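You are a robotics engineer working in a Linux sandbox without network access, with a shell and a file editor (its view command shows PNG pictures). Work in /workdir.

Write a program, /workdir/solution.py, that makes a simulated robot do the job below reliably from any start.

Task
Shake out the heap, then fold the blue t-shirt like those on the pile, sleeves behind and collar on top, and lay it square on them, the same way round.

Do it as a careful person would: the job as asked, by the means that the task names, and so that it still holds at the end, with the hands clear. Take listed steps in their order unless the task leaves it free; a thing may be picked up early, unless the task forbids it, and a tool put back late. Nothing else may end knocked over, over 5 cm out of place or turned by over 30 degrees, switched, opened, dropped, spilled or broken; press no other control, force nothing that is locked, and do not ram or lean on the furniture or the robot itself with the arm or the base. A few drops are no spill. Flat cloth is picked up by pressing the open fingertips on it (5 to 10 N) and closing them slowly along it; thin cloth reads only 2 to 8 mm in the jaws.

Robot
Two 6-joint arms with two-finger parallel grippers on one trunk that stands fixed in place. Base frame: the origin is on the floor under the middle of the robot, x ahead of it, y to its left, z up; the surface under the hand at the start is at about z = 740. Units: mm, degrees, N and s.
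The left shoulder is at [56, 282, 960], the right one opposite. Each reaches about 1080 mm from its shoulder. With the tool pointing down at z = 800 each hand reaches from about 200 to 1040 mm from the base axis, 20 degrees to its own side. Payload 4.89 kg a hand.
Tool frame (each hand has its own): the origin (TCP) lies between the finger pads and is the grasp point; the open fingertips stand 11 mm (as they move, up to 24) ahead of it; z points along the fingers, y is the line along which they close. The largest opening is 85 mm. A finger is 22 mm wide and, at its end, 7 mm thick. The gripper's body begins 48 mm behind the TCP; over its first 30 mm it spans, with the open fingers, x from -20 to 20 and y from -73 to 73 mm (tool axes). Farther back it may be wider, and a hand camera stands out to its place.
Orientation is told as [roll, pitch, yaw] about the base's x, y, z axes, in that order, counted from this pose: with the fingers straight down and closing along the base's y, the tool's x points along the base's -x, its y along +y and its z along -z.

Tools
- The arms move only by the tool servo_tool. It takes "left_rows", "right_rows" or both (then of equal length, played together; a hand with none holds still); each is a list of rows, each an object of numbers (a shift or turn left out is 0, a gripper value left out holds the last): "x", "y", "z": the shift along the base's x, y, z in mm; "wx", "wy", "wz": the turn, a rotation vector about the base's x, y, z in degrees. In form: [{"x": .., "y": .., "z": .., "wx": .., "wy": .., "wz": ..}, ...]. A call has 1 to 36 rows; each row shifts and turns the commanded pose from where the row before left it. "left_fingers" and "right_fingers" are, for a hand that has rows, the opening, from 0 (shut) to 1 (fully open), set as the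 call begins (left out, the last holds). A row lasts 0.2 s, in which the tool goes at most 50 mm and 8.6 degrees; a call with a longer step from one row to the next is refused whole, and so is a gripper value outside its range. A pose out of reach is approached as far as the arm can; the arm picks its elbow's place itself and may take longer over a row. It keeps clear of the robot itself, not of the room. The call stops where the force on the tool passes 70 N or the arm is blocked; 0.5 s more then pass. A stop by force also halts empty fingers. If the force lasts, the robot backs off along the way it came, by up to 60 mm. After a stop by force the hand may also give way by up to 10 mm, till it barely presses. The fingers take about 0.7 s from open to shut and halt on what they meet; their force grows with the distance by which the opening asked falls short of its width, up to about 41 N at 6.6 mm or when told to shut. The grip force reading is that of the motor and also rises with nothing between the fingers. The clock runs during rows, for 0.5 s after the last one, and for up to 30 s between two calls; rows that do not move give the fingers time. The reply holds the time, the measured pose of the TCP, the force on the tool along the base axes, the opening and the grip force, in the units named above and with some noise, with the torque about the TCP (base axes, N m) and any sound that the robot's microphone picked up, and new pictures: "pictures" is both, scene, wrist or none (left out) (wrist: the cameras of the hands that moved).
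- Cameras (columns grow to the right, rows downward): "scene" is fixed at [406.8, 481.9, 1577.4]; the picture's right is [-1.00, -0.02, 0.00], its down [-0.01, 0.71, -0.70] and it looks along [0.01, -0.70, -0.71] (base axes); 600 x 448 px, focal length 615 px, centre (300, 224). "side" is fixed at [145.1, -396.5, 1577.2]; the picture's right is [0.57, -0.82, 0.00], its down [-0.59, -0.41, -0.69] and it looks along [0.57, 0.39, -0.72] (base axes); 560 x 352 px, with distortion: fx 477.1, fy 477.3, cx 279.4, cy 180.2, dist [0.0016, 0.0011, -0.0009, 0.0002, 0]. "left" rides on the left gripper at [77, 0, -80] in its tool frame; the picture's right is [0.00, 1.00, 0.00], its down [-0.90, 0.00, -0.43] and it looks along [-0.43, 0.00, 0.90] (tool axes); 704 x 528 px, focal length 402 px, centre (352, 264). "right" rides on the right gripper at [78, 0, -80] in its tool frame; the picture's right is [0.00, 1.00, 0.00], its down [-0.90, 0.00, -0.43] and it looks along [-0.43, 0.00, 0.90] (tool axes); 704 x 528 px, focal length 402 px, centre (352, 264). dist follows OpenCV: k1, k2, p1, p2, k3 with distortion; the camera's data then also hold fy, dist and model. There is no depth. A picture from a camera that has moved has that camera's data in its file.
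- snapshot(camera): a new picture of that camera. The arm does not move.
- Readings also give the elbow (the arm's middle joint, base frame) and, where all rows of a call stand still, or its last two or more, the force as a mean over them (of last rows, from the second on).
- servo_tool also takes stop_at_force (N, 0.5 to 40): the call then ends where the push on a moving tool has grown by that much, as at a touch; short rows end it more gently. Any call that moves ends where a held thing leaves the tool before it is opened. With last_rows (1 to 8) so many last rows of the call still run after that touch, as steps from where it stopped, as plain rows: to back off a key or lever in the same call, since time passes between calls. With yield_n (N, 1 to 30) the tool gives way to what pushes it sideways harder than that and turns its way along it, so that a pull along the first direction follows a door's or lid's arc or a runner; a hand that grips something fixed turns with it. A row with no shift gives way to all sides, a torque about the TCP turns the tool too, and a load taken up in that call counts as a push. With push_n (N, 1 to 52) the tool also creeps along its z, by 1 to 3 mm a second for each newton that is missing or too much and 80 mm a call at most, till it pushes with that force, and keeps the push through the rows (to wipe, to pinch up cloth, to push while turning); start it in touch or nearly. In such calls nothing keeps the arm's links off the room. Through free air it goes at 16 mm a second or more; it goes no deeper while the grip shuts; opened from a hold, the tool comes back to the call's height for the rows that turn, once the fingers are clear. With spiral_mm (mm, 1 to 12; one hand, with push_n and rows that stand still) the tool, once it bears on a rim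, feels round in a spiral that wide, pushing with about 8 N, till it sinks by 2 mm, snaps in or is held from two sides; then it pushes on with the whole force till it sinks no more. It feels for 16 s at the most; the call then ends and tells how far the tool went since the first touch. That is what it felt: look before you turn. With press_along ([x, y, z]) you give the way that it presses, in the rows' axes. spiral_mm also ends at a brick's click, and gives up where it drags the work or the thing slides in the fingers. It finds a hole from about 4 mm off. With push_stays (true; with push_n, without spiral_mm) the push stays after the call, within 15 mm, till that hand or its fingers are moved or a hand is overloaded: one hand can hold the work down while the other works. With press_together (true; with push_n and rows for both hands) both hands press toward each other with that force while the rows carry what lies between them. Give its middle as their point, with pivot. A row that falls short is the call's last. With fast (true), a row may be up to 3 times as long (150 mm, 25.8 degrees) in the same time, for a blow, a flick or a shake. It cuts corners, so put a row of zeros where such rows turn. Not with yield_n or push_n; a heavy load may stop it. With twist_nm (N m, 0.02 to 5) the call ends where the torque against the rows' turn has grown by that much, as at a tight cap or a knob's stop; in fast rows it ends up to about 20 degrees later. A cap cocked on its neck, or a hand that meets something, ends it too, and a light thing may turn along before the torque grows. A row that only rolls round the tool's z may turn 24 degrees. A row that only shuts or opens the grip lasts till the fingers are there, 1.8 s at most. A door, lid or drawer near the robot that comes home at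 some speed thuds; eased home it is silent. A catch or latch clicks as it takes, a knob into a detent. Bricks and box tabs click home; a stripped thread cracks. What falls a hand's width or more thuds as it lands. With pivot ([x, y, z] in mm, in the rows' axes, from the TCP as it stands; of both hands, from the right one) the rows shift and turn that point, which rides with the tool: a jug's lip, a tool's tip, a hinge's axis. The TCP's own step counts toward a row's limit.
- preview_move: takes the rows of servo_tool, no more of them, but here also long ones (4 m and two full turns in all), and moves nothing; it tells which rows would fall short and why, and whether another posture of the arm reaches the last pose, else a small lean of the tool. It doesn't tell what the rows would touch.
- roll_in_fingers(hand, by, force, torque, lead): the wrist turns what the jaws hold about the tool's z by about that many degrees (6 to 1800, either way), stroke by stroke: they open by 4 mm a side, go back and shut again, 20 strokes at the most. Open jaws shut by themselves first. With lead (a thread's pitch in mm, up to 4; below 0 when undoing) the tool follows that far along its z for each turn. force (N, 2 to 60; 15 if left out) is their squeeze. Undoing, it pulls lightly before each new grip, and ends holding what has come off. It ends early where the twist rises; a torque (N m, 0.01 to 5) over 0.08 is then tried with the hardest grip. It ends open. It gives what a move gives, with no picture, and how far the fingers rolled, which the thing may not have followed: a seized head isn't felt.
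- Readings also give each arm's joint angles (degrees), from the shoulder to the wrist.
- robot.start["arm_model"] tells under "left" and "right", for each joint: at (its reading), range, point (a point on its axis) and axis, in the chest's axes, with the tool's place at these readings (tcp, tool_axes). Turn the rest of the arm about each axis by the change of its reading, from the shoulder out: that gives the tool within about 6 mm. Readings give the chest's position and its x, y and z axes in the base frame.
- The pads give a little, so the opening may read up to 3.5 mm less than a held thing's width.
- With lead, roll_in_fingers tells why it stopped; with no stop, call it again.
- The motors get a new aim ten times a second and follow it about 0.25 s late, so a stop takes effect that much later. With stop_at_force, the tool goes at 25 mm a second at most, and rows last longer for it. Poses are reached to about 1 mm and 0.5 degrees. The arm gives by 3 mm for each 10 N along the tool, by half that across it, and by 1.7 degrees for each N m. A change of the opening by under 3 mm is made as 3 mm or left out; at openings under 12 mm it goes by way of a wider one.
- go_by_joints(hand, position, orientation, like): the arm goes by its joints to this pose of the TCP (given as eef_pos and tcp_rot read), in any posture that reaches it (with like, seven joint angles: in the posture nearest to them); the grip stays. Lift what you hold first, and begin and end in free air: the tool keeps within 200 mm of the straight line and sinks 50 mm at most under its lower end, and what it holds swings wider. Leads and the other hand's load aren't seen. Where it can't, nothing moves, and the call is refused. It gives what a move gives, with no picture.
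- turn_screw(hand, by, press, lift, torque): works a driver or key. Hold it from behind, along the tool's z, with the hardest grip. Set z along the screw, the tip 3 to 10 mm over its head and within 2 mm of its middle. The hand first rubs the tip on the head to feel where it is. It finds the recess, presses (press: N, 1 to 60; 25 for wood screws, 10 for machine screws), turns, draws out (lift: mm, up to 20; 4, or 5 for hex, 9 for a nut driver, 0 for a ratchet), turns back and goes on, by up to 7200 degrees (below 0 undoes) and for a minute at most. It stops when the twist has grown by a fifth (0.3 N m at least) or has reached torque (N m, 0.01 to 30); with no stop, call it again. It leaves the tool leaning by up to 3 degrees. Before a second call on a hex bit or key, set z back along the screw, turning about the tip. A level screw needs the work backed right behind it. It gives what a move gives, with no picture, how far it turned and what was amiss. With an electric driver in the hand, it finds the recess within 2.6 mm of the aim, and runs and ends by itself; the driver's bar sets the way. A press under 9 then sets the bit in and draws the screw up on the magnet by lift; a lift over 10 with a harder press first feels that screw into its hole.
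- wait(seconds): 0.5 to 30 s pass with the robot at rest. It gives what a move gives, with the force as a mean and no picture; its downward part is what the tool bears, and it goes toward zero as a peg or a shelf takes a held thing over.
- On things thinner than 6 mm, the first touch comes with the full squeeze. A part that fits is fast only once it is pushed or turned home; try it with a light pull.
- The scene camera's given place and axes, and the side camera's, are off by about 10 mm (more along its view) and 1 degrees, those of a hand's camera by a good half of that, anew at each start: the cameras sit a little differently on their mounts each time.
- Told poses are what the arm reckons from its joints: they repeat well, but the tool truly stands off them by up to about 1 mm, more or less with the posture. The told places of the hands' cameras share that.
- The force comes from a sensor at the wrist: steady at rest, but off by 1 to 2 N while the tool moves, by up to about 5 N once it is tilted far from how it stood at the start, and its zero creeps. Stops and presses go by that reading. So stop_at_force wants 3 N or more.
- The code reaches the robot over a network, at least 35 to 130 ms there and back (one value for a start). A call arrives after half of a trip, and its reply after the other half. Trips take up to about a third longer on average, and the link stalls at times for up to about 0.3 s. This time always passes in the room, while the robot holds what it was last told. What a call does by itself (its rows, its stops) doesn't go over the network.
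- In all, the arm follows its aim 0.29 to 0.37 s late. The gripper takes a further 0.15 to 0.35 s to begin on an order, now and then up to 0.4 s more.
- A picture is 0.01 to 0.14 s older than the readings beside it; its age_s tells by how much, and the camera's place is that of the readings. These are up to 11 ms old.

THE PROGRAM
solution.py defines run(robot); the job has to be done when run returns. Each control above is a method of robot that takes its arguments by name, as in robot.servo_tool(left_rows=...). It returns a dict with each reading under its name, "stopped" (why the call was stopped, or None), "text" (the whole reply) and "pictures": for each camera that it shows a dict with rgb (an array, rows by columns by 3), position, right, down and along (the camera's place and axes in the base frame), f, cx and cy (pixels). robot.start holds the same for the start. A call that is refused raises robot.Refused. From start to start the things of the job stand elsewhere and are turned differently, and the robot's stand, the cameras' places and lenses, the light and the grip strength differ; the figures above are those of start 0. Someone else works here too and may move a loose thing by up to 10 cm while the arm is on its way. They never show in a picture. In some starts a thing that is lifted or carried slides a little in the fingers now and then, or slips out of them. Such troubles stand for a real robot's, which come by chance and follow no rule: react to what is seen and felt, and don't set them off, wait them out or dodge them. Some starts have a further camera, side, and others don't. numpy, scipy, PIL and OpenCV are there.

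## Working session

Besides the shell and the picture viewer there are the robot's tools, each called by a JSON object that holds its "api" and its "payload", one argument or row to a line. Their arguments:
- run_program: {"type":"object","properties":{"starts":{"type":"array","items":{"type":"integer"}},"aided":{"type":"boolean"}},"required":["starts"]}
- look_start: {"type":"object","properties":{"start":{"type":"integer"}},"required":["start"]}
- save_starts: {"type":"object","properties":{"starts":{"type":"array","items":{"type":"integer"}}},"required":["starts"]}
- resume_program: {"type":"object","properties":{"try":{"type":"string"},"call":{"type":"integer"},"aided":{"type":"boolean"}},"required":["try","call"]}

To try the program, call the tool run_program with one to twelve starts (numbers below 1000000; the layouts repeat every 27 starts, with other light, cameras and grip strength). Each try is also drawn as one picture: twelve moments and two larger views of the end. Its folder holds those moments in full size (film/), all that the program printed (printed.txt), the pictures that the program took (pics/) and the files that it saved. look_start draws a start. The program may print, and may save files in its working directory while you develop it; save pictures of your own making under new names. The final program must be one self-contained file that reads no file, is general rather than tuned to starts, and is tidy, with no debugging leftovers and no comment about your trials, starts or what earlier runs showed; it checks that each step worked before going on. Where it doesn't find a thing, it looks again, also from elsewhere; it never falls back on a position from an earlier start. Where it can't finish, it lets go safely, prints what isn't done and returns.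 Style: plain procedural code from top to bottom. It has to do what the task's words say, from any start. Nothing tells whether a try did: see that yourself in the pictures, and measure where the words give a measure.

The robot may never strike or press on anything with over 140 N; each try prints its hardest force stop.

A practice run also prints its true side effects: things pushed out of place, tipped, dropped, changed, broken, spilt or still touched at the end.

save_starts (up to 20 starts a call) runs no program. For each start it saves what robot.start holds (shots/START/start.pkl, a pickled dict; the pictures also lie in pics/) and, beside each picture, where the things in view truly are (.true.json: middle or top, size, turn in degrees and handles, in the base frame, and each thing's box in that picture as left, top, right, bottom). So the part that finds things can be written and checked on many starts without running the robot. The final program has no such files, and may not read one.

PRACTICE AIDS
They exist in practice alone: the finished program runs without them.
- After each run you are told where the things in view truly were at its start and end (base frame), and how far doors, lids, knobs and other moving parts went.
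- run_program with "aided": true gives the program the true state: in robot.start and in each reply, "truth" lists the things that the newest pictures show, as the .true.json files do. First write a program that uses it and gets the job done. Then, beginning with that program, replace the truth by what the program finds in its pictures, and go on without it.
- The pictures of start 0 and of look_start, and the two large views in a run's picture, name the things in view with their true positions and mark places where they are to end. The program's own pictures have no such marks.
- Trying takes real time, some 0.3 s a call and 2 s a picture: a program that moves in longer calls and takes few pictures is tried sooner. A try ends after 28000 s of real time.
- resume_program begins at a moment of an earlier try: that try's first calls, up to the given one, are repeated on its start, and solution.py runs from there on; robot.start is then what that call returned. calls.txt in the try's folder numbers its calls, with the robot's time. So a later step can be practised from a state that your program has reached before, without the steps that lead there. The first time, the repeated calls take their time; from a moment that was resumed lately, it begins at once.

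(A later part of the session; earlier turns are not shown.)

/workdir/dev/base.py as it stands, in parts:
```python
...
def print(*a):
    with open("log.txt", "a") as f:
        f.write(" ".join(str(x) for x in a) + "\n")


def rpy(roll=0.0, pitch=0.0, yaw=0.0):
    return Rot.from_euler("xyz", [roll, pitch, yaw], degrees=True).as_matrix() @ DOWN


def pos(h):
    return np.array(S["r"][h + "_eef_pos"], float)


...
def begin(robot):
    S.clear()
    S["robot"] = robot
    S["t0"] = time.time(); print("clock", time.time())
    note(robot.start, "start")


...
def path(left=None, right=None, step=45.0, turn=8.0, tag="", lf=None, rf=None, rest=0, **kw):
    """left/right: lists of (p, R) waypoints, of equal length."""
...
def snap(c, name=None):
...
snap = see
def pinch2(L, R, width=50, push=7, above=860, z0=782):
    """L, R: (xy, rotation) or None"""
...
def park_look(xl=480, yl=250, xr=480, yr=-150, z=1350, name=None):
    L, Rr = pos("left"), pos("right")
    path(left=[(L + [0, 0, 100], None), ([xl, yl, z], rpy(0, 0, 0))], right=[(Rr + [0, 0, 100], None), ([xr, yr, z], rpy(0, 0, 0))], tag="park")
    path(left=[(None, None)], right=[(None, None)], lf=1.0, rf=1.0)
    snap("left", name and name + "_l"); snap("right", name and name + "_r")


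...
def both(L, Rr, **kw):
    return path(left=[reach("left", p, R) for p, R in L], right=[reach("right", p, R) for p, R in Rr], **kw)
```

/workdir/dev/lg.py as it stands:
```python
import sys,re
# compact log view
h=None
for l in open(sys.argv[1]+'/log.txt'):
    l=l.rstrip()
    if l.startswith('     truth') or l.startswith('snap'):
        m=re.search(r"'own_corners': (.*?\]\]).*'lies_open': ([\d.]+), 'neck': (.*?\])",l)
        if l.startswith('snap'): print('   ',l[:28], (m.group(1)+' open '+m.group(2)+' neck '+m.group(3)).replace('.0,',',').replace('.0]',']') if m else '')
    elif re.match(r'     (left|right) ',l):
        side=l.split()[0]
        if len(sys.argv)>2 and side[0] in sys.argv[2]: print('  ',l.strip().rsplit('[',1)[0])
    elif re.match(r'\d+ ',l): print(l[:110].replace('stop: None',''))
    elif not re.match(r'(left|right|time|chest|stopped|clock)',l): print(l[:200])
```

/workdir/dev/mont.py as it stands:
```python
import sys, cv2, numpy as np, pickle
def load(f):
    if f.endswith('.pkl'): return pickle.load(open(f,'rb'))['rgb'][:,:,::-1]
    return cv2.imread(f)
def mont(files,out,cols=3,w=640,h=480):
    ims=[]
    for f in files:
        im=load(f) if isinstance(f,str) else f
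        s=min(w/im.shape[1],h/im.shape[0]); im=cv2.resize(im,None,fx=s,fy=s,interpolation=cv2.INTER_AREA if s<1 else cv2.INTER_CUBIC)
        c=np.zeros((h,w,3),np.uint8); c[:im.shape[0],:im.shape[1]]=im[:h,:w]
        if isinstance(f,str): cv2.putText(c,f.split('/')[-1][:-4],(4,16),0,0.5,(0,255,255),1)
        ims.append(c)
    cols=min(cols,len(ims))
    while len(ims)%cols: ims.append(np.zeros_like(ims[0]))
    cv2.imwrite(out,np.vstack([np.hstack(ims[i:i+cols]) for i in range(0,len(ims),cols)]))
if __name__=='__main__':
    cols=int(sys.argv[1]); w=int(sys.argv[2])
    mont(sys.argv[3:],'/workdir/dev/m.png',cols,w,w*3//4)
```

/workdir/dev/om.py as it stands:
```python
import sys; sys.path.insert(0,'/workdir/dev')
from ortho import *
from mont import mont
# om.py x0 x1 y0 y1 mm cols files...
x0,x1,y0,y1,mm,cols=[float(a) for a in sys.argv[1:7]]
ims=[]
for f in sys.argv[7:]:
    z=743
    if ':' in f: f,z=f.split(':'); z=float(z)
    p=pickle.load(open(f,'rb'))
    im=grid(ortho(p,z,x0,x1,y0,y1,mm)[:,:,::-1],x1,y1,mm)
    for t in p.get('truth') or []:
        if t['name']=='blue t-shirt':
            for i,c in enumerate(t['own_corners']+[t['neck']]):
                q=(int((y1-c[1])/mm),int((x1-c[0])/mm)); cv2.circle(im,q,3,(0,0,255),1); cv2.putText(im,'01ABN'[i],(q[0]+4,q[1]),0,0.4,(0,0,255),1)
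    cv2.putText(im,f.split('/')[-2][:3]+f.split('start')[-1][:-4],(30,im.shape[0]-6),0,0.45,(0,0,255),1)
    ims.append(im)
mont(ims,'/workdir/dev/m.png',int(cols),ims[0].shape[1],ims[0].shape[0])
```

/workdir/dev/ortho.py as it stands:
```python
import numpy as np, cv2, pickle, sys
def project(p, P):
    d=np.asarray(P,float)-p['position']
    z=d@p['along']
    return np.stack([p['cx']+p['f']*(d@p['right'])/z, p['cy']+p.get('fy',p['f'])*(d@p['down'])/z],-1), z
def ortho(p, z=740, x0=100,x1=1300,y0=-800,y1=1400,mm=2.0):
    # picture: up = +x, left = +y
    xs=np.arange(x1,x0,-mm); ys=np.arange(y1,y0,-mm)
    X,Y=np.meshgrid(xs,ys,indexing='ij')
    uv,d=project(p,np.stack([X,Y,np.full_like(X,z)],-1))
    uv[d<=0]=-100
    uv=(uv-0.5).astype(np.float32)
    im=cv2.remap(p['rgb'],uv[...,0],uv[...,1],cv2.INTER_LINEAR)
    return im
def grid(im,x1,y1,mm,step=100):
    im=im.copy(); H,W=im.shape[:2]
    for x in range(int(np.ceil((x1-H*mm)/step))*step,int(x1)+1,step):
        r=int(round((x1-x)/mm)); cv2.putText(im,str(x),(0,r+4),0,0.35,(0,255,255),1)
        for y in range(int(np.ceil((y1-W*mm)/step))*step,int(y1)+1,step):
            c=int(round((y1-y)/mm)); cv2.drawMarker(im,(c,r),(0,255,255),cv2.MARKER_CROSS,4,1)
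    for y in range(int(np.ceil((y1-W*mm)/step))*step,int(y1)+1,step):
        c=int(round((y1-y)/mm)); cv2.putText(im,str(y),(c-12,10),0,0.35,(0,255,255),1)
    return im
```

View /workdir/dev/m2.png

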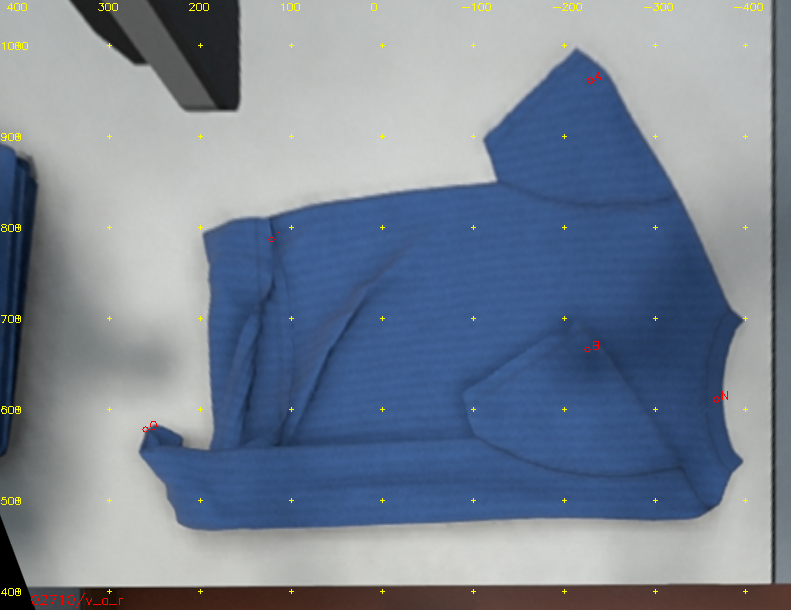

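View /workdir/dev/m.png

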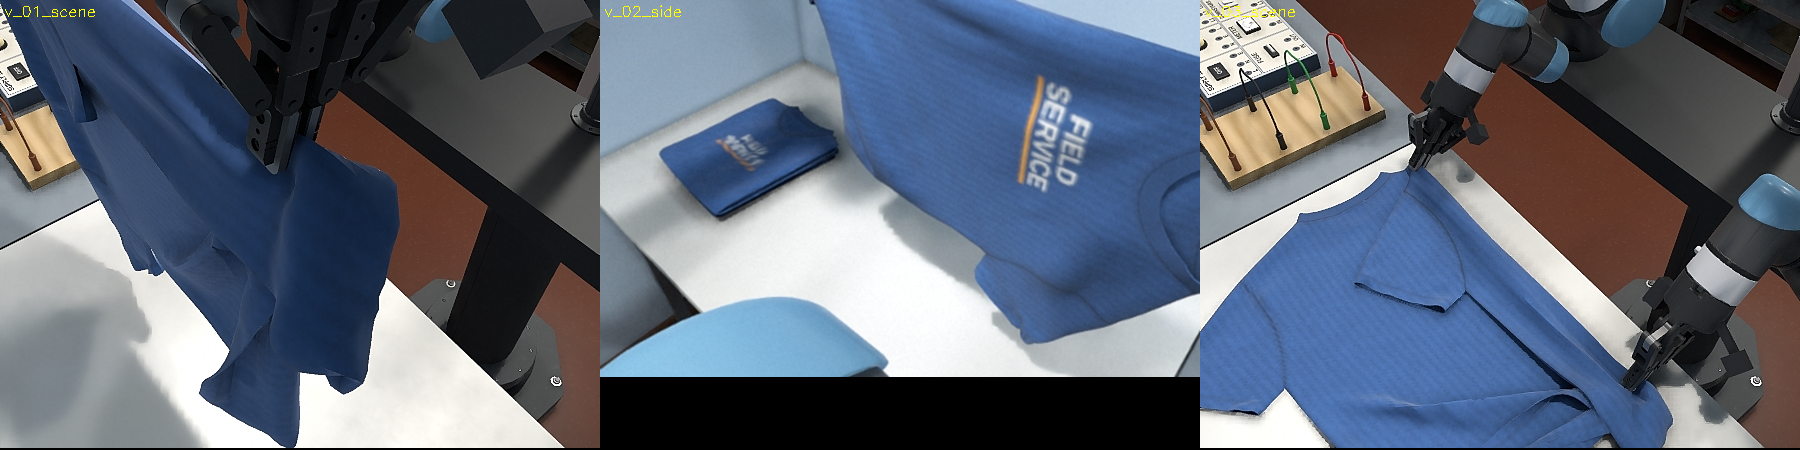

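```bash
cd /workdir; python3 dev/lg.py runs/011_start10 | head -24; grep -n snapshot runs/011_start10/calls.txt | head; cat > dev/e24.py <<'E'
def Ry(t): return Rot.from_rotvec([0, -t, 0], degrees=True).as_matrix()
def Rx(t): return Rot.from_rotvec([t, 0, 0], degrees=True).as_matrix()
def release(d, f=0.25):
    path(left=[(None, None)], right=[(None, None)], lf=f, rf=f, rest=1)
    path(left=[(pos("left") + d, None)], right=[(pos("right") + d, None)], step=25)
def tool(s, yaw, tilt, out):
    """s=+1 left, -1 right; yaw = direction from right to left hand"""
    Z = Rot.from_rotvec([0, 0, yaw - 90], degrees=True).as_matrix()
    return Z @ Rot.from_rotvec([0, -tilt, 0], degrees=True).as_matrix() @ Rot.from_rotvec([-s * out, 0, 0], degrees=True).as_matrix() @ rpy(0, 0, -90 * s)
def pair(c, yaw, z, r, tilt=0, out=(6, 6)):
    c = np.array(c, float)
    u = np.array([np.cos(np.radians(yaw)), np.sin(np.radians(yaw))])
    return ([*(c + r * u), z], tool(1, yaw, tilt, out[0])), ([*(c - r * u), z], tool(-1, yaw, tilt, out[1]))
def mv(W, **kw):
    return both([w[0] for w in W], [w[1] for w in W], **kw)
def run(robot):
    begin(robot)
    o = (4, 4)
    path(left=[([700, 300, 1100], rpy(0, 0, -90)), ([710, 300, 950], tool(1, 0, 0, 4))], right=[([480, -100, 1100], rpy(0, 0, 0)), ([500, 150, 950], tool(-1, 0, 0, 4))], tag="pre")
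    L, Rr = pair([610, 248], 0, 0, 97, 0, o)
    pinch2((L[0][:2], L[1]), (Rr[0][:2], Rr[1]), width=60, z0=795, push=12)
    mv([pair([610, 235], 0, 820, 99, 0, o), pair([608, 130], 0, 930, 99, 0, o), pair([605, -30], 0, 980, 99, -10, o), pair([602, -200], 0, 920, 99, -25, o), pair([600, -320], 0, 800, 99, -35, o), pair([600, -335], 0, 776, 99, -35, o)], step=35, tag="hem")
    snap("scene")
    release([0, -40, 40])
    park_look(name="a")
E
cat dev/base.py dev/e24.py > solution.py
```

```text
1 start t=101.5 real=0 
2 above t=105.7 real=3 
3 touch t=107.5 real=17 stop: stopped in row 1 (left hand): the force on the tool changed by as much as was as
4 touch t=109.3 real=31 stop: stopped in row 1 (right hand): the force on the tool changed by as much as was a
5 shut t=111.3 real=51 
6 fold2 t=115.6 real=90 
7  t=117.4 real=102 
8 park t=121.1 real=114 
9  t=122.8 real=115 
    snap left a_l real=116 [{'na [[560, 259, 752], [648, 265, 762], [566, -245, 766], [634, -204, 745]] open 0.5 neck [593, -365, 742]
    snap right a_r real=116 [{'n [[560, 259, 752], [648, 265, 762], [566, -245, 766], [634, -204, 745]] open 0.5 neck [593, -365, 742]
10  t=125.6 real=118 
11 above t=129.1 real=121 
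12 touch t=131.0 real=129 stop: stopped in row 1 (left hand): the force on the tool changed by as much as was 
13 shut t=134.3 real=150 
14 fold3 t=139.8 real=191 
    snap scene None real=193 [{' [[575, -214, 755], [632, -297, 794], [566, -260, 758], [635, -219, 745]] open 0.28 neck [592, -377, 742]
    snap side None real=194 [{'n [[575, -214, 755], [632, -297, 794], [566, -260, 758], [635, -219, 745]] open 0.28 neck [592, -377, 742]
15 fingers t=141.6 real=204 
16 park t=146.6 real=213 
17  t=148.5 real=214 
    snap left b_l real=215 [{'na [[574, -213, 755], [631, -306, 787], [564, -259, 761], [635, -219, 745]] open 0.29 neck [592, -377, 742]
    snap right b_r real=216 [{'n [[574, -213, 755], [631, -306, 787], [564, -259, 761], [635, -219, 745]] open 0.29 neck [592, -377, 742]
18  t=151.3 real=217 
7:7 14.9 s snapshot
10:10 22.3 s snapshot
11:11 22.5 s snapshot
14:14 28.5 s snapshot
16:16 31.8 s snapshot
19:19 36.5 s snapshot
22:22 43.4 s snapshot
23:23 43.5 s snapshot
27:27 54.5 s snapshot
28:28 54.6 s snapshot
```

```bash
cd /workdir; grep -E "12[2-6]\.[0-9] s" runs/011_start10/calls.txt
```

```text
57 122.8 s servo_tool
58 122.9 s snapshot
59 123.0 s snapshot
60 125.6 s servo_tool
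```

{"api": "resume_program", "payload": {
  "try": "011_start10",
  "call": 59,
  "aided": true
}}

```text
start 10: the program ran to its end; ended at 155 s after 13 calls; force stops 0; side effects: none; picture: runs/028_start10/film.png
truly, at the start (base frame, mm): blue t-shirt middle [670.0, -36.0, 784.0], its own corners (two of the hem, then the upper outer ends) [[577.0, -50.0, 744.0], [680.0, -16.0, 742.0], [598.0, -169.0, 752.0], [598.0, 20.0, 741.0]], the middle of its top edge [783.0, -61.0, 744.0], 12% lying open
truly, at the end (base frame, mm): blue t-shirt middle [565.0, -190.0, 756.0], its own corners (two of the hem, then the upper outer ends) [[559.0, -348.0, 757.0], [491.0, -131.0, 772.0], [561.0, -262.0, 765.0], [633.0, -215.0, 745.0]], the middle of its top edge [605.0, -378.0, 742.0], 27% lying open
```

```bash
cd /workdir; python3 dev/lg.py runs/028_start10 lr| cut -c1-220 | head -40; python3 dev/om.py 380 850 -450 100 0.8 1 runs/028_start10/v_a_r.pkl:755; cp dev/m.png dev/m2.png; python3 dev/mont.py 3 600 runs/028_start10/v_0*.pkl runs/028_start10/v_a_l.pkl; tail -1 runs/028_start10/calls.txt
```

```text
1 start t=123.0 real=0 
   left [480.0, 249.7, 1348.8] [-0.1, -0.1, 0.1] F [-0.4, 0.0, 0.0] w 85.1 0.1 
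   right [479.9, -150.4, 1349.4] [0.2, -0.3, -0.1] F [0.7, 0.5, -0.1] w 85.1 0.0 
2 pre t=128.6 real=5 
   left [709.1, 299.3, 959.4] [-0.5, -3.7, -174.0] F [-0.9, 0.9, 0.3] w 85.1 0.0 
   right [500.5, 150.2, 950.1] [-0.4, -3.9, -0.3] F [0.8, 0.6, -0.1] w 85.1 0.0 
3 above t=130.1 real=7 
   left [706.6, 257.0, 882.2] [-0.5, -3.8, -177.6] F [-0.2, 0.3, 0.4] w 60.5 0.1 
   right [513.4, 247.8, 859.6] [0.3, -3.8, 0.1] F [0.8, 0.6, -0.2] w 60.5 0.1 
4 touch t=135.1 real=17 
   left [707.6, 247.8, 779.4] [-0.5, -3.9, -178.6] F [-0.5, 0.7, 0.1] w 60.5 0.1 
   right [513.5, 247.4, 859.9] [0.4, -3.8, 0.1] F [0.5, 0.5, -0.1] w 60.5 0.0 
5 touch t=140.0 real=45 stop: stopped in row 3 (right hand): the force on the tool changed by as much as was a
   left [707.6, 247.8, 779.5] [-0.5, -3.9, -178.6] F [-0.5, 1.1, 0.1] w 60.5 0.0 
   right [513.3, 248.1, 763.8] [-0.2, -4.2, 0.1] F [0.9, 0.2, 2.0] w 60.5 0.5 
6 shut t=142.5 real=62 
   left [707.4, 247.9, 768.7] [-0.4, -3.5, -178.7] F [-2.0, -0.4, 11.5] w 0.0 33.1 
   right [513.5, 248.7, 768.2] [-0.2, -4.2, 0.1] F [1.2, 0.2, 11.0] w 4.8 42.8 
7 hem t=148.1 real=107 
   left [698.1, -334.7, 770.9] [10.7, 27.2, -167.2] F [0.9, 1.4, 2.3] w 0.0 33.0 
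   right [500.2, -334.9, 770.9] [35.0, -3.3, -2.2] F [1.0, 0.6, 1.2] w 4.8 42.1 
    snap scene None real=110 [{' [[553, -344, 761], [491, -132, 773], [559, -263, 765], [633, -215, 745]] open 0.27 neck [603, -378, 742]
8  t=149.9 real=123 
   left [697.9, -334.8, 772.4] [10.8, 27.3, -167.2] F [0.7, -0.2, 4.4] w 20.7 0.1 
   right [500.2, -335.6, 770.0] [35.0, -3.3, -2.2] F [1.3, -0.1, 1.7] w 21.2 0.0 
9  t=151.1 real=130 
   left [697.4, -356.1, 793.2] [10.8, 27.2, -167.2] F [0.7, 0.8, 1.4] w 20.7 0.2 
   right [500.1, -361.9, 796.7] [35.0, -3.3, -2.3] F [1.2, -0.5, -1.7] w 20.7 0.0 
10 park t=152.4 real=135 
   left [696.4, -354.8, 859.0] [11.2, 27.5, -167.1] F [0.5, 0.7, 2.0] w 20.7 0.0 
   right [500.1, -361.8, 896.1] [34.9, -3.4, -2.3] F [0.8, -1.5, -1.7] w 20.7 0.1 
11  t=154.3 real=136 
   left [696.5, -354.8, 859.0] [11.2, 27.5, -167.1] F [0.1, 0.7, 1.8] w 85.1 0.1 
   right [500.2, -361.7, 895.8] [35.1, -3.2, -2.3] F [1.1, -0.8, -1.4] w 85.1 0.0 
    snap left a_l real=137 [{'na [[559, -348, 757], [491, -131, 772], [561, -262, 765], [633, -215, 745]] open 0.27 neck [605, -378, 742]
    snap right a_r real=138 [{'n [[559, -348, 757], [491, -131, 772], [561, -262, 765], [633, -215, 745]] open 0.27 neck [605, -378, 742]
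72 154.5 s snapshot
```

View /workdir/dev/m2.png

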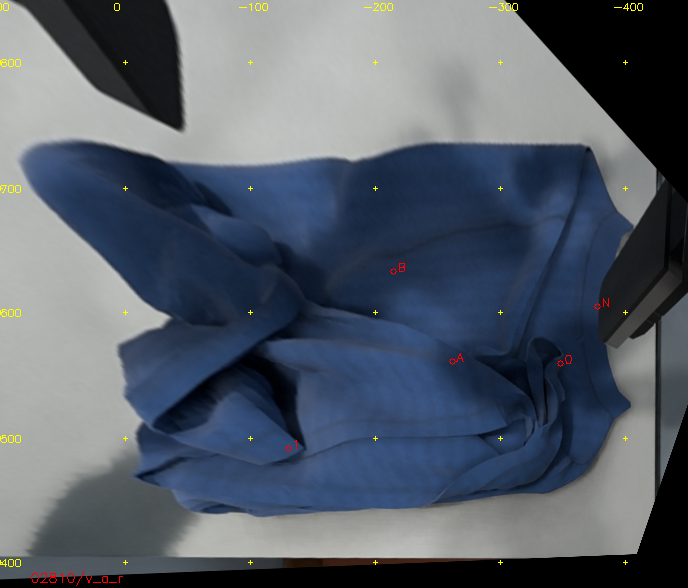

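View /workdir/dev/m.png

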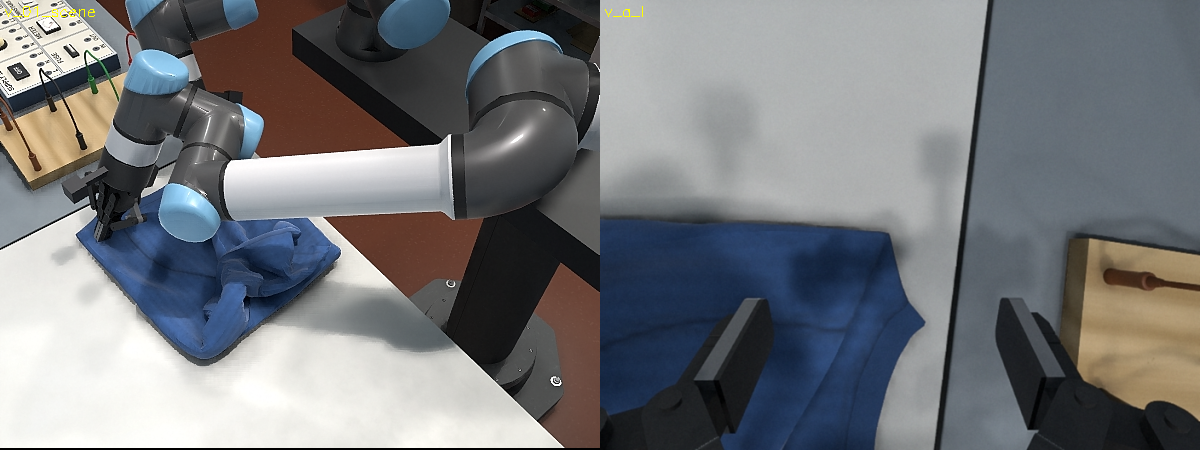

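```bash
cd /workdir; grep -A1 "^4 touch" runs/028_start10/log.txt; cat > dev/e24.py <<'E'
def Ry(t): return Rot.from_rotvec([0, -t, 0], degrees=True).as_matrix()
def Rx(t): return Rot.from_rotvec([t, 0, 0], degrees=True).as_matrix()
def release(d, f=0.25):
    path(left=[(None, None)], right=[(None, None)], lf=f, rf=f, rest=1)
    path(left=[(pos("left") + d, None)], right=[(pos("right") + d, None)], step=25)
def run(robot):
    begin(robot)
    V0 = rpy(0, 0, 0)
    path(left=[([712, 300, 950], V0)], right=[([500, 150, 950], V0)], tag="pre")
    pinch2(([708, 250], V0), ([511, 248], V0), width=56, z0=795, push=12)
    P = [(610, 238, 820, 0), (608, 130, 930, 0), (605, -30, 980, 10), (602, -200, 920, 25), (600, -320, 800, 35), (600, -335, 776, 35)]
    both([([x + 100, y, z], Rx(t) @ V0) for x, y, z, t in P], [([x - 100, y, z], Rx(t) @ V0) for x, y, z, t in P], step=35, tag="hem")
    snap("scene")
    release([0, -30, 40])
    path(left=[([640, 0, 1100], V0), ([480, 200, 1300], V0)], right=[([480, -300, 1100], V0), ([480, -200, 1250], V0)], lf=1.0, rf=1.0)
    snap("right", "a_r")
E
cat dev/base.py dev/e24.py > solution.py
```

```text
4 touch t=135.1 real=17 stop: None
     left [707.6, 247.8, 779.4] [-0.5, -3.9, -178.6] F [-0.5, 0.7, 0.1] w 60.5 0.1 [3.4, 40.5, 0.0, 90.1, 126.8, 90.2, -175.2]
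```

{"api": "resume_program", "payload": {
  "try": "011_start10",
  "call": 59,
  "aided": true
}}

```text
start 10: the program ran to its end; ended at 147 s after 11 calls; force stops 0; side effects: none; picture: runs/029_start10/film.png
truly, at the start (base frame, mm): blue t-shirt middle [670.0, -36.0, 784.0], its own corners (two of the hem, then the upper outer ends) [[577.0, -50.0, 744.0], [680.0, -16.0, 742.0], [598.0, -169.0, 752.0], [598.0, 20.0, 741.0]], the middle of its top edge [783.0, -61.0, 744.0], 12% lying open
truly, at the end (base frame, mm): blue t-shirt middle [592.0, -70.0, 747.0], its own corners (two of the hem, then the upper outer ends) [[560.0, 259.0, 752.0], [648.0, 265.0, 762.0], [567.0, -245.0, 766.0], [634.0, -204.0, 745.0]], the middle of its top edge [593.0, -365.0, 742.0], 50% lying open
```

```bash
cd /workdir; python3 dev/lg.py runs/029_start10 lr| cut -c1-150 | sed -n 13,21p; python3 dev/om.py 380 850 -450 100 0.8 1 runs/029_start10/v_a_r.pkl:755; tail -1 runs/029_start10/calls.txt
```

```text
5 touch t=131.7 real=6 
   left [708.2, 254.6, 830.6] [0.1, 0.1, 0.1] F [0.0, 0.5, 0.2] w 56.4 0.1 
   right [510.5, 240.6, 847.1] [0.3, 0.2, 0.3] F [0.5, 0.4, -0.4] w 56.4 0.2 
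6 shut t=133.7 real=9 
   left [707.7, 254.2, 824.1] [0.1, 0.1, 0.1] F [0.5, -0.1, 0.2] w 0.0 33.7 
   right [510.5, 240.6, 841.1] [0.3, 0.2, 0.3] F [0.8, 0.5, 0.1] w 0.0 27.8 
7 hem t=139.0 real=18 
   left [700.7, -334.9, 776.6] [-11.3, -31.3, 13.9] F [0.3, 1.0, 1.5] w 0.0 33.4 
   right [499.9, -334.5, 775.8] [35.2, 0.1, -0.3] F [0.9, -0.8, -0.9] w 0.0 27.7 
70 146.9 s snapshot
```

View /workdir/dev/m.png

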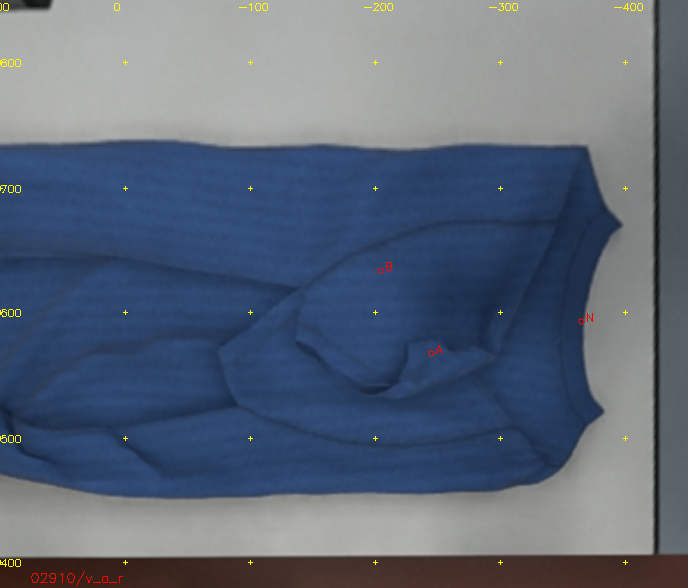

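```bash
cd /workdir; head -24 runs/029_start10/log.txt | cut -c1-200; ls runs/029_start10; tail -15 runs/029_start10/calls.txt; python3 - <<'E'
import pickle
p=pickle.load(open('/workdir/runs/029_start10/v_01_scene.pkl','rb'))
print(p['reading']['text'])
E
```

```text
clock 1798096518.7514482
1 start t=123.0 real=0 stop: None
     left [480.1, 249.9, 1348.9] [-0.1, -0.1, 0.1] F [-0.4, 0.0, 0.0] w 85.1 0.2 [4.8, -0.2, 0.0, 58.5, 58.4, 89.9, 4.9]
     right [480.0, -150.4, 1349.6] [0.2, -0.3, -0.1] F [0.7, 0.5, -0.1] w 85.1 0.2 [17.0, 6.4, 0.0, 51.5, 58.2, 89.9, 17.2]
     truth {'name': 'blue t-shirt', 'centre': [591.0, -70.0, 747.0], 'corners': [[481.0, 265.0, 755.0], [475.0, -348.0, 752.0], [728.0, -366.0, 746.0], [731.0, 269.0, 753.0]], 'top_z': 775.0, 'own_cor
2 pre t=126.2 real=2 stop: None
     left [712.0, 300.1, 951.2] [-0.1, 0.0, 0.1] F [0.0, 0.1, 0.0] w 85.1 0.1 [-1.3, 26.0, 0.0, 86.3, 112.3, 89.9, -1.2]
     right [500.4, 150.1, 950.1] [-0.5, 0.2, -0.2] F [0.6, 0.1, 0.7] w 85.1 0.0 [41.7, 33.9, 0.0, 73.9, 107.3, 90.2, 41.8]
     truth {'name': 'blue t-shirt', 'centre': [591.0, -70.0, 747.0], 'corners': [[481.0, 265.0, 755.0], [475.0, -348.0, 752.0], [728.0, -366.0, 746.0], [731.0, 269.0, 753.0]], 'top_z': 775.0, 'own_cor
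3 above t=127.6 real=4 stop: None
     left [708.1, 256.3, 871.0] [0.0, 0.0, 0.1] F [-0.3, 0.7, -0.3] w 56.4 0.1 [2.6, 31.7, 0.0, 90.5, 122.1, 90.0, 2.8]
     right [510.4, 239.1, 867.6] [0.2, 0.2, 0.2] F [1.1, 0.4, 0.1] w 56.4 0.0 [45.9, 48.4, 0.0, 61.3, 109.8, 89.7, 45.7]
     truth {'name': 'blue t-shirt', 'centre': [591.0, -70.0, 747.0], 'corners': [[481.0, 265.0, 755.0], [475.0, -348.0, 752.0], [728.0, -366.0, 746.0], [731.0, 269.0, 753.0]], 'top_z': 775.0, 'own_cor
4 touch t=130.2 real=5 stop: None
     left [708.2, 254.6, 830.6] [0.1, 0.0, 0.1] F [0.1, 0.3, 0.2] w 56.4 0.1 [2.8, 34.8, 0.0, 92.2, 127.0, 90.1, 2.9]
     right [510.4, 239.1, 867.5] [0.3, 0.2, 0.3] F [1.0, 0.4, 0.0] w 56.4 0.1 [45.9, 48.4, 0.0, 61.5, 110.0, 89.6, 45.6]
     truth {'name': 'blue t-shirt', 'centre': [591.0, -70.0, 747.0], 'corners': [[481.0, 265.0, 755.0], [475.0, -348.0, 752.0], [728.0, -366.0, 746.0], [731.0, 269.0, 753.0]], 'top_z': 775.0, 'own_cor
5 touch t=131.7 real=6 stop: None
     left [708.2, 254.6, 830.6] [0.1, 0.1, 0.1] F [0.0, 0.5, 0.2] w 56.4 0.1 [2.8, 34.8, 0.0, 92.2, 127.0, 90.1, 2.9]
     right [510.5, 240.6, 847.1] [0.3, 0.2, 0.3] F [0.5, 0.4, -0.4] w 56.4 0.2 [46.0, 49.7, 0.0, 62.3, 112.0, 89.6, 45.6]
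     truth {'name': 'blue t-shirt', 'centre': [591.0, -70.0, 747.0], 'corners': [[481.0, 265.0, 755.0], [475.0, -348.0, 752.0], [728.0, -366.0, 746.0], [731.0, 269.0, 753.0]], 'top_z': 775.0, 'own_cor
6 shut t=133.7 real=9 stop: None
     left [707.7, 254.2, 824.1] [0.1, 0.1, 0.1] F [0.5, -0.1, 0.2] w 0.0 33.7 [2.8, 35.3, 0.0, 92.5, 127.8, 90.1, 2.9]
     right [510.5, 240.6, 841.1] [0.3, 0.2, 0.3] F [0.8, 0.5, 0.1] w 0.0 27.8 [46.0, 50.0, 0.0, 62.5, 112.7, 89.6, 45.6]
calls.txt
film
film.png
log.txt
pics
printed.txt
solution.py
v_01_scene.pkl
v_a_r.pkl
56 121.1 s servo_tool
57 122.8 s servo_tool
58 122.9 s snapshot
59 123.0 s snapshot
60 126.2 s servo_tool
61 127.6 s servo_tool
62 130.2 s servo_tool
63 131.7 s servo_tool
64 133.7 s servo_tool
65 139.0 s servo_tool
66 139.1 s snapshot
67 140.8 s servo_tool
68 142.1 s servo_tool
69 146.8 s servo_tool
70 146.9 s snapshot
time_s: 139.0
left_eef_pos: [700.7, -334.9, 776.6]
left_tcp_rot: [-11.3, -31.3, 13.9]
left_contact_force: [0.3, 1.0, 1.5]
left_torque: [-0.12, 0.15, -0.05]
left_gripper_width: 0.0
left_finger_force: 33.4
left_joint angles: [46.8, 80.0, 0.0, 24.7, 131.3, 110.4, 52.7]
left_elbow: [341.1, 110.2, 1034.0]
right_eef_pos: [499.9, -334.5, 775.8]
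right_tcp_rot: [35.2, 0.1, -0.3]
right_contact_force: [0.9, -0.8, -0.9]
right_torque: [0.2, 0.13, 0.07]
right_gripper_width: 0.0
right_finger_force: 27.7
right_joint angles: [-24.6, 21.6, 0.0, 132.7, 138.1, 58.4, -28.9]
right_elbow: [204.9, -479.0, 1355.1]
left joints allow a turn about the tool's z of: [220.0, -120.0]
right joints allow a turn about the tool's z of: [200.0, -140.0]
chest position: [0.0, -0.1, 960.0]
chest axes: [[1.0, -0.0001, 0.0], [0.0001, 1.0, 0.0], [0.0, 0.0, 1.0]]
```

View /workdir/runs/029_start10/film.png

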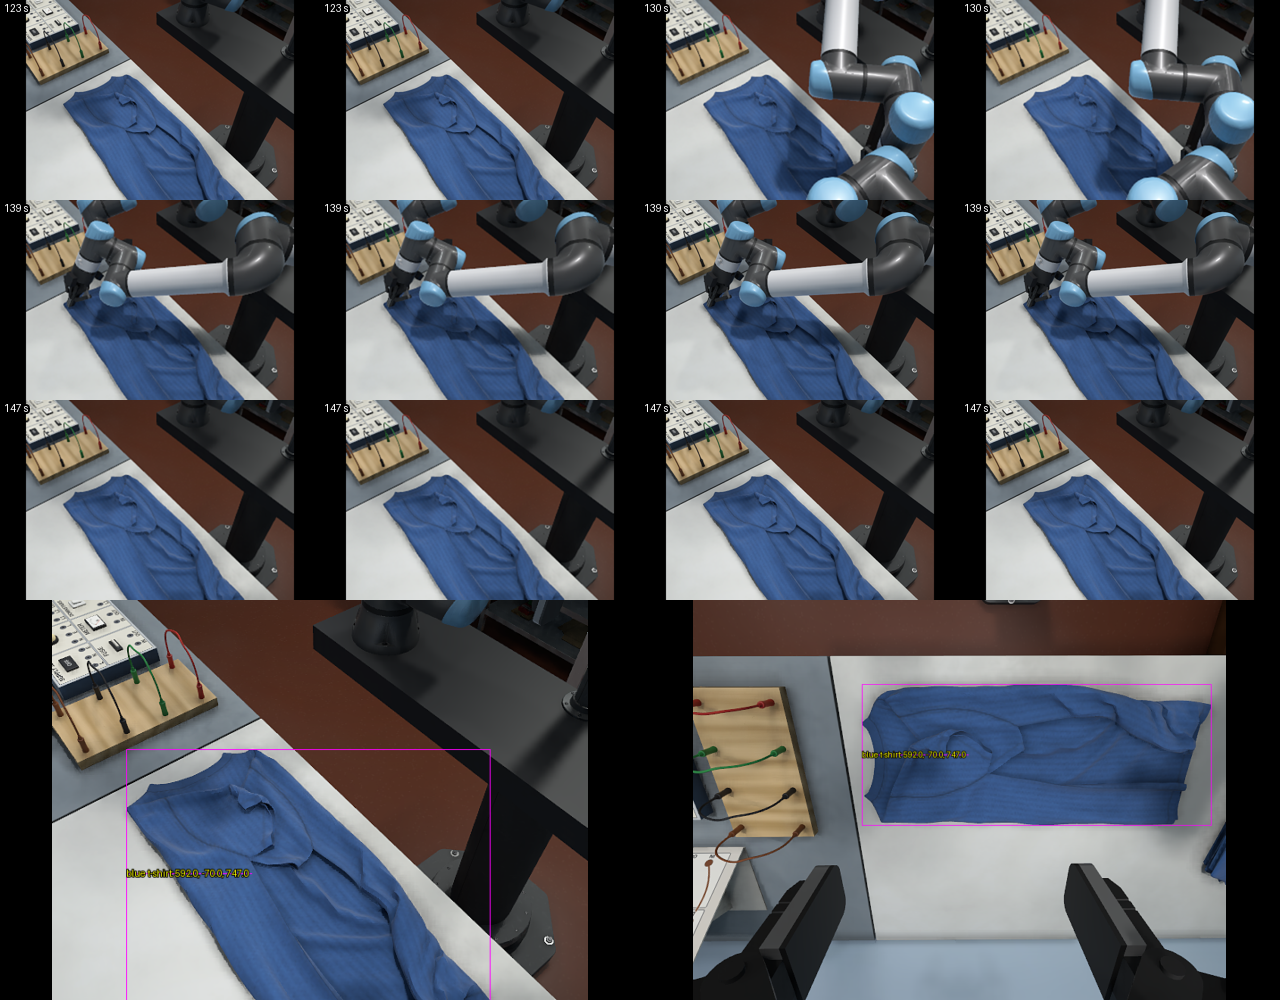

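```bash
cd /workdir; cat > dev/arm.py <<'E'
import numpy as np
from scipy.spatial.transform import Rotation as Rot
DOWN = np.diag([-1.0, 1.0, -1.0])
MIRROR = np.diag([1.0, -1.0, 1.0])
UP = np.array([0.0, 0.0, 1.0])
def rpy(roll=0.0, pitch=0.0, yaw=0.0):
    return Rot.from_euler("xyz", [roll, pitch, yaw], degrees=True).as_matrix() @ DOWN
def posture(h, p, R):
    M = MIRROR if h == "right" else np.eye(3)
    p, R = M @ np.asarray(p, float), M @ R @ M
    zt = R[:, 2]
    B = np.array([60.0, 420.0, 960.0])
    W = p - 242 * zt
    w = W - B
    r = np.sqrt(max(w[0] ** 2 + w[1] ** 2 - 134 ** 2, 1.0))
    phi = np.arctan2(w[1], w[0]) + np.arctan2(134, r)
    u = np.array([np.cos(phi), np.sin(phi), 0]); v = np.array([-u[1], u[0], 0])
    a = np.cross(zt, v); a /= np.linalg.norm(a)
    r1, z1 = r - 100 * (a @ u), w[2] - 100 * a[2]
    D = np.hypot(r1, z1)
    q4 = np.arccos(np.clip((D * D - 425 ** 2 - 392 ** 2) / (2 * 425 * 392), -1, 1))
    q2 = np.arctan2(r1, z1) - np.arctan2(392 * np.sin(q4), 425 + 392 * np.cos(q4))
    q7 = np.degrees(np.arctan2(np.cross(a, -R[:, 0]) @ -zt, a @ -R[:, 0]))
    W1 = W - 100 * a; F = W1 + 127 * v
    E = B + 425 * (np.sin(q2) * u + np.cos(q2) * UP) - 7 * v
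    cam = p + R @ [77, 0, -80]
    seg = np.array([[p - 60 * zt, W - 15 * zt], [W, W1 - 15 * a], [W1, F + 15 * v], [F, E], [E, E - 130 * v], [E - 130 * v, B - 138 * v], [cam, cam]])
    return D, q7, seg @ M
T = np.linspace(0, 1, 12)[:, None, None]
def gaps(s1, s2):
    P = (s1[:, 0] * (1 - T) + s1[:, 1] * T)
    a, d = s2[:, 0], s2[:, 1] - s2[:, 0]
    t = np.clip(((P[:, :, None] - a) * d).sum(-1) / ((d * d).sum(-1) + 1e-9), 0, 1)
    return np.linalg.norm(P[:, :, None] - a - t[..., None] * d, axis=-1).min(0)
if __name__ == "__main__":
    import re, glob, ast
    out = []
    for f in sorted(glob.glob('/workdir/runs/0[0-9][0-9]_start10/log.txt')):
        L = open(f).read().split('\n')
        for i, l in enumerate(L):
            if l.startswith('     left') and i + 1 < len(L):
                g = [re.findall(r'\[[^\]]*\]', x) for x in (l, L[i + 1])]
                s = [posture(h, ast.literal_eval(x[0]), rpy(*ast.literal_eval(x[1])))[2] for h, x in zip(("left", "right"), g)]
                G = gaps(*s); k = np.unravel_index(G.argmin(), G.shape)
                out.append((round(G.min()), k, f[14:17], L[i - 1][:24]))
    for o in sorted(out, key=lambda o: o[0])[:32]: print(o[0], tuple(int(k) for k in o[1]), o[2:])
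E
python3 dev/arm.py
```

```text
84 (1, 0) ('029', '6 shut t=133.7 real=9 st')
85 (1, 0) ('029', '3 above t=127.6 real=4 s')
85 (1, 0) ('029', '4 touch t=130.2 real=5 s')
85 (1, 0) ('029', '5 touch t=131.7 real=6 s')
99 (6, 0) ('029', '7 hem t=139.0 real=18 st')
99 (6, 0) ('029', '8  t=140.8 real=30 stop:')
100 (1, 0) ('023', '5 touch t=151.0 real=33 ')
100 (1, 0) ('023', '6 shut t=156.9 real=105 ')
101 (6, 0) ('029', '9  t=142.1 real=35 stop:')
102 (1, 0) ('023', '3 above t=146.2 real=5 s')
102 (1, 0) ('023', '4 touch t=148.6 real=16 ')
105 (1, 0) ('026', '8 lift t=162.9 real=123 ')
107 (1, 0) ('028', '4 touch t=135.1 real=17 ')
108 (6, 0) ('023', '7 lift t=160.3 real=151 ')
110 (6, 0) ('023', '8 lift t=162.5 real=177 ')
112 (1, 0) ('028', '6 shut t=142.5 real=62 s')
114 (1, 0) ('028', '3 above t=130.1 real=7 s')
116 (1, 0) ('022', '8 lift t=161.6 real=128 ')
116 (1, 0) ('028', '5 touch t=140.0 real=45 ')
120 (1, 0) ('019', '3 above t=143.9 real=3 s')
120 (1, 0) ('019', '4 touch t=145.9 real=11 ')
120 (1, 0) ('019', '5 touch t=148.0 real=21 ')
121 (0, 1) ('012', '4 touch t=131.2 real=14 ')
121 (1, 1) ('012', '5 touch t=133.0 real=26 ')
121 (1, 1) ('012', '6 shut t=138.9 real=84 s')
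122 (1, 1) ('012', '3 above t=129.5 real=5 s')
122 (1, 0) ('019', '6 shut t=153.9 real=55 s')
126 (6, 0) ('023', '10 lay t=172.7 real=287 ')
126 (6, 0) ('023', '11  t=175.2 real=309 sto')
126 (1, 0) ('026', '7 lift t=161.2 real=109 ')
127 (6, 0) ('023', '9 turn t=167.0 real=226 ')
127 (6, 0) ('023', '12  t=176.6 real=318 sto')
```

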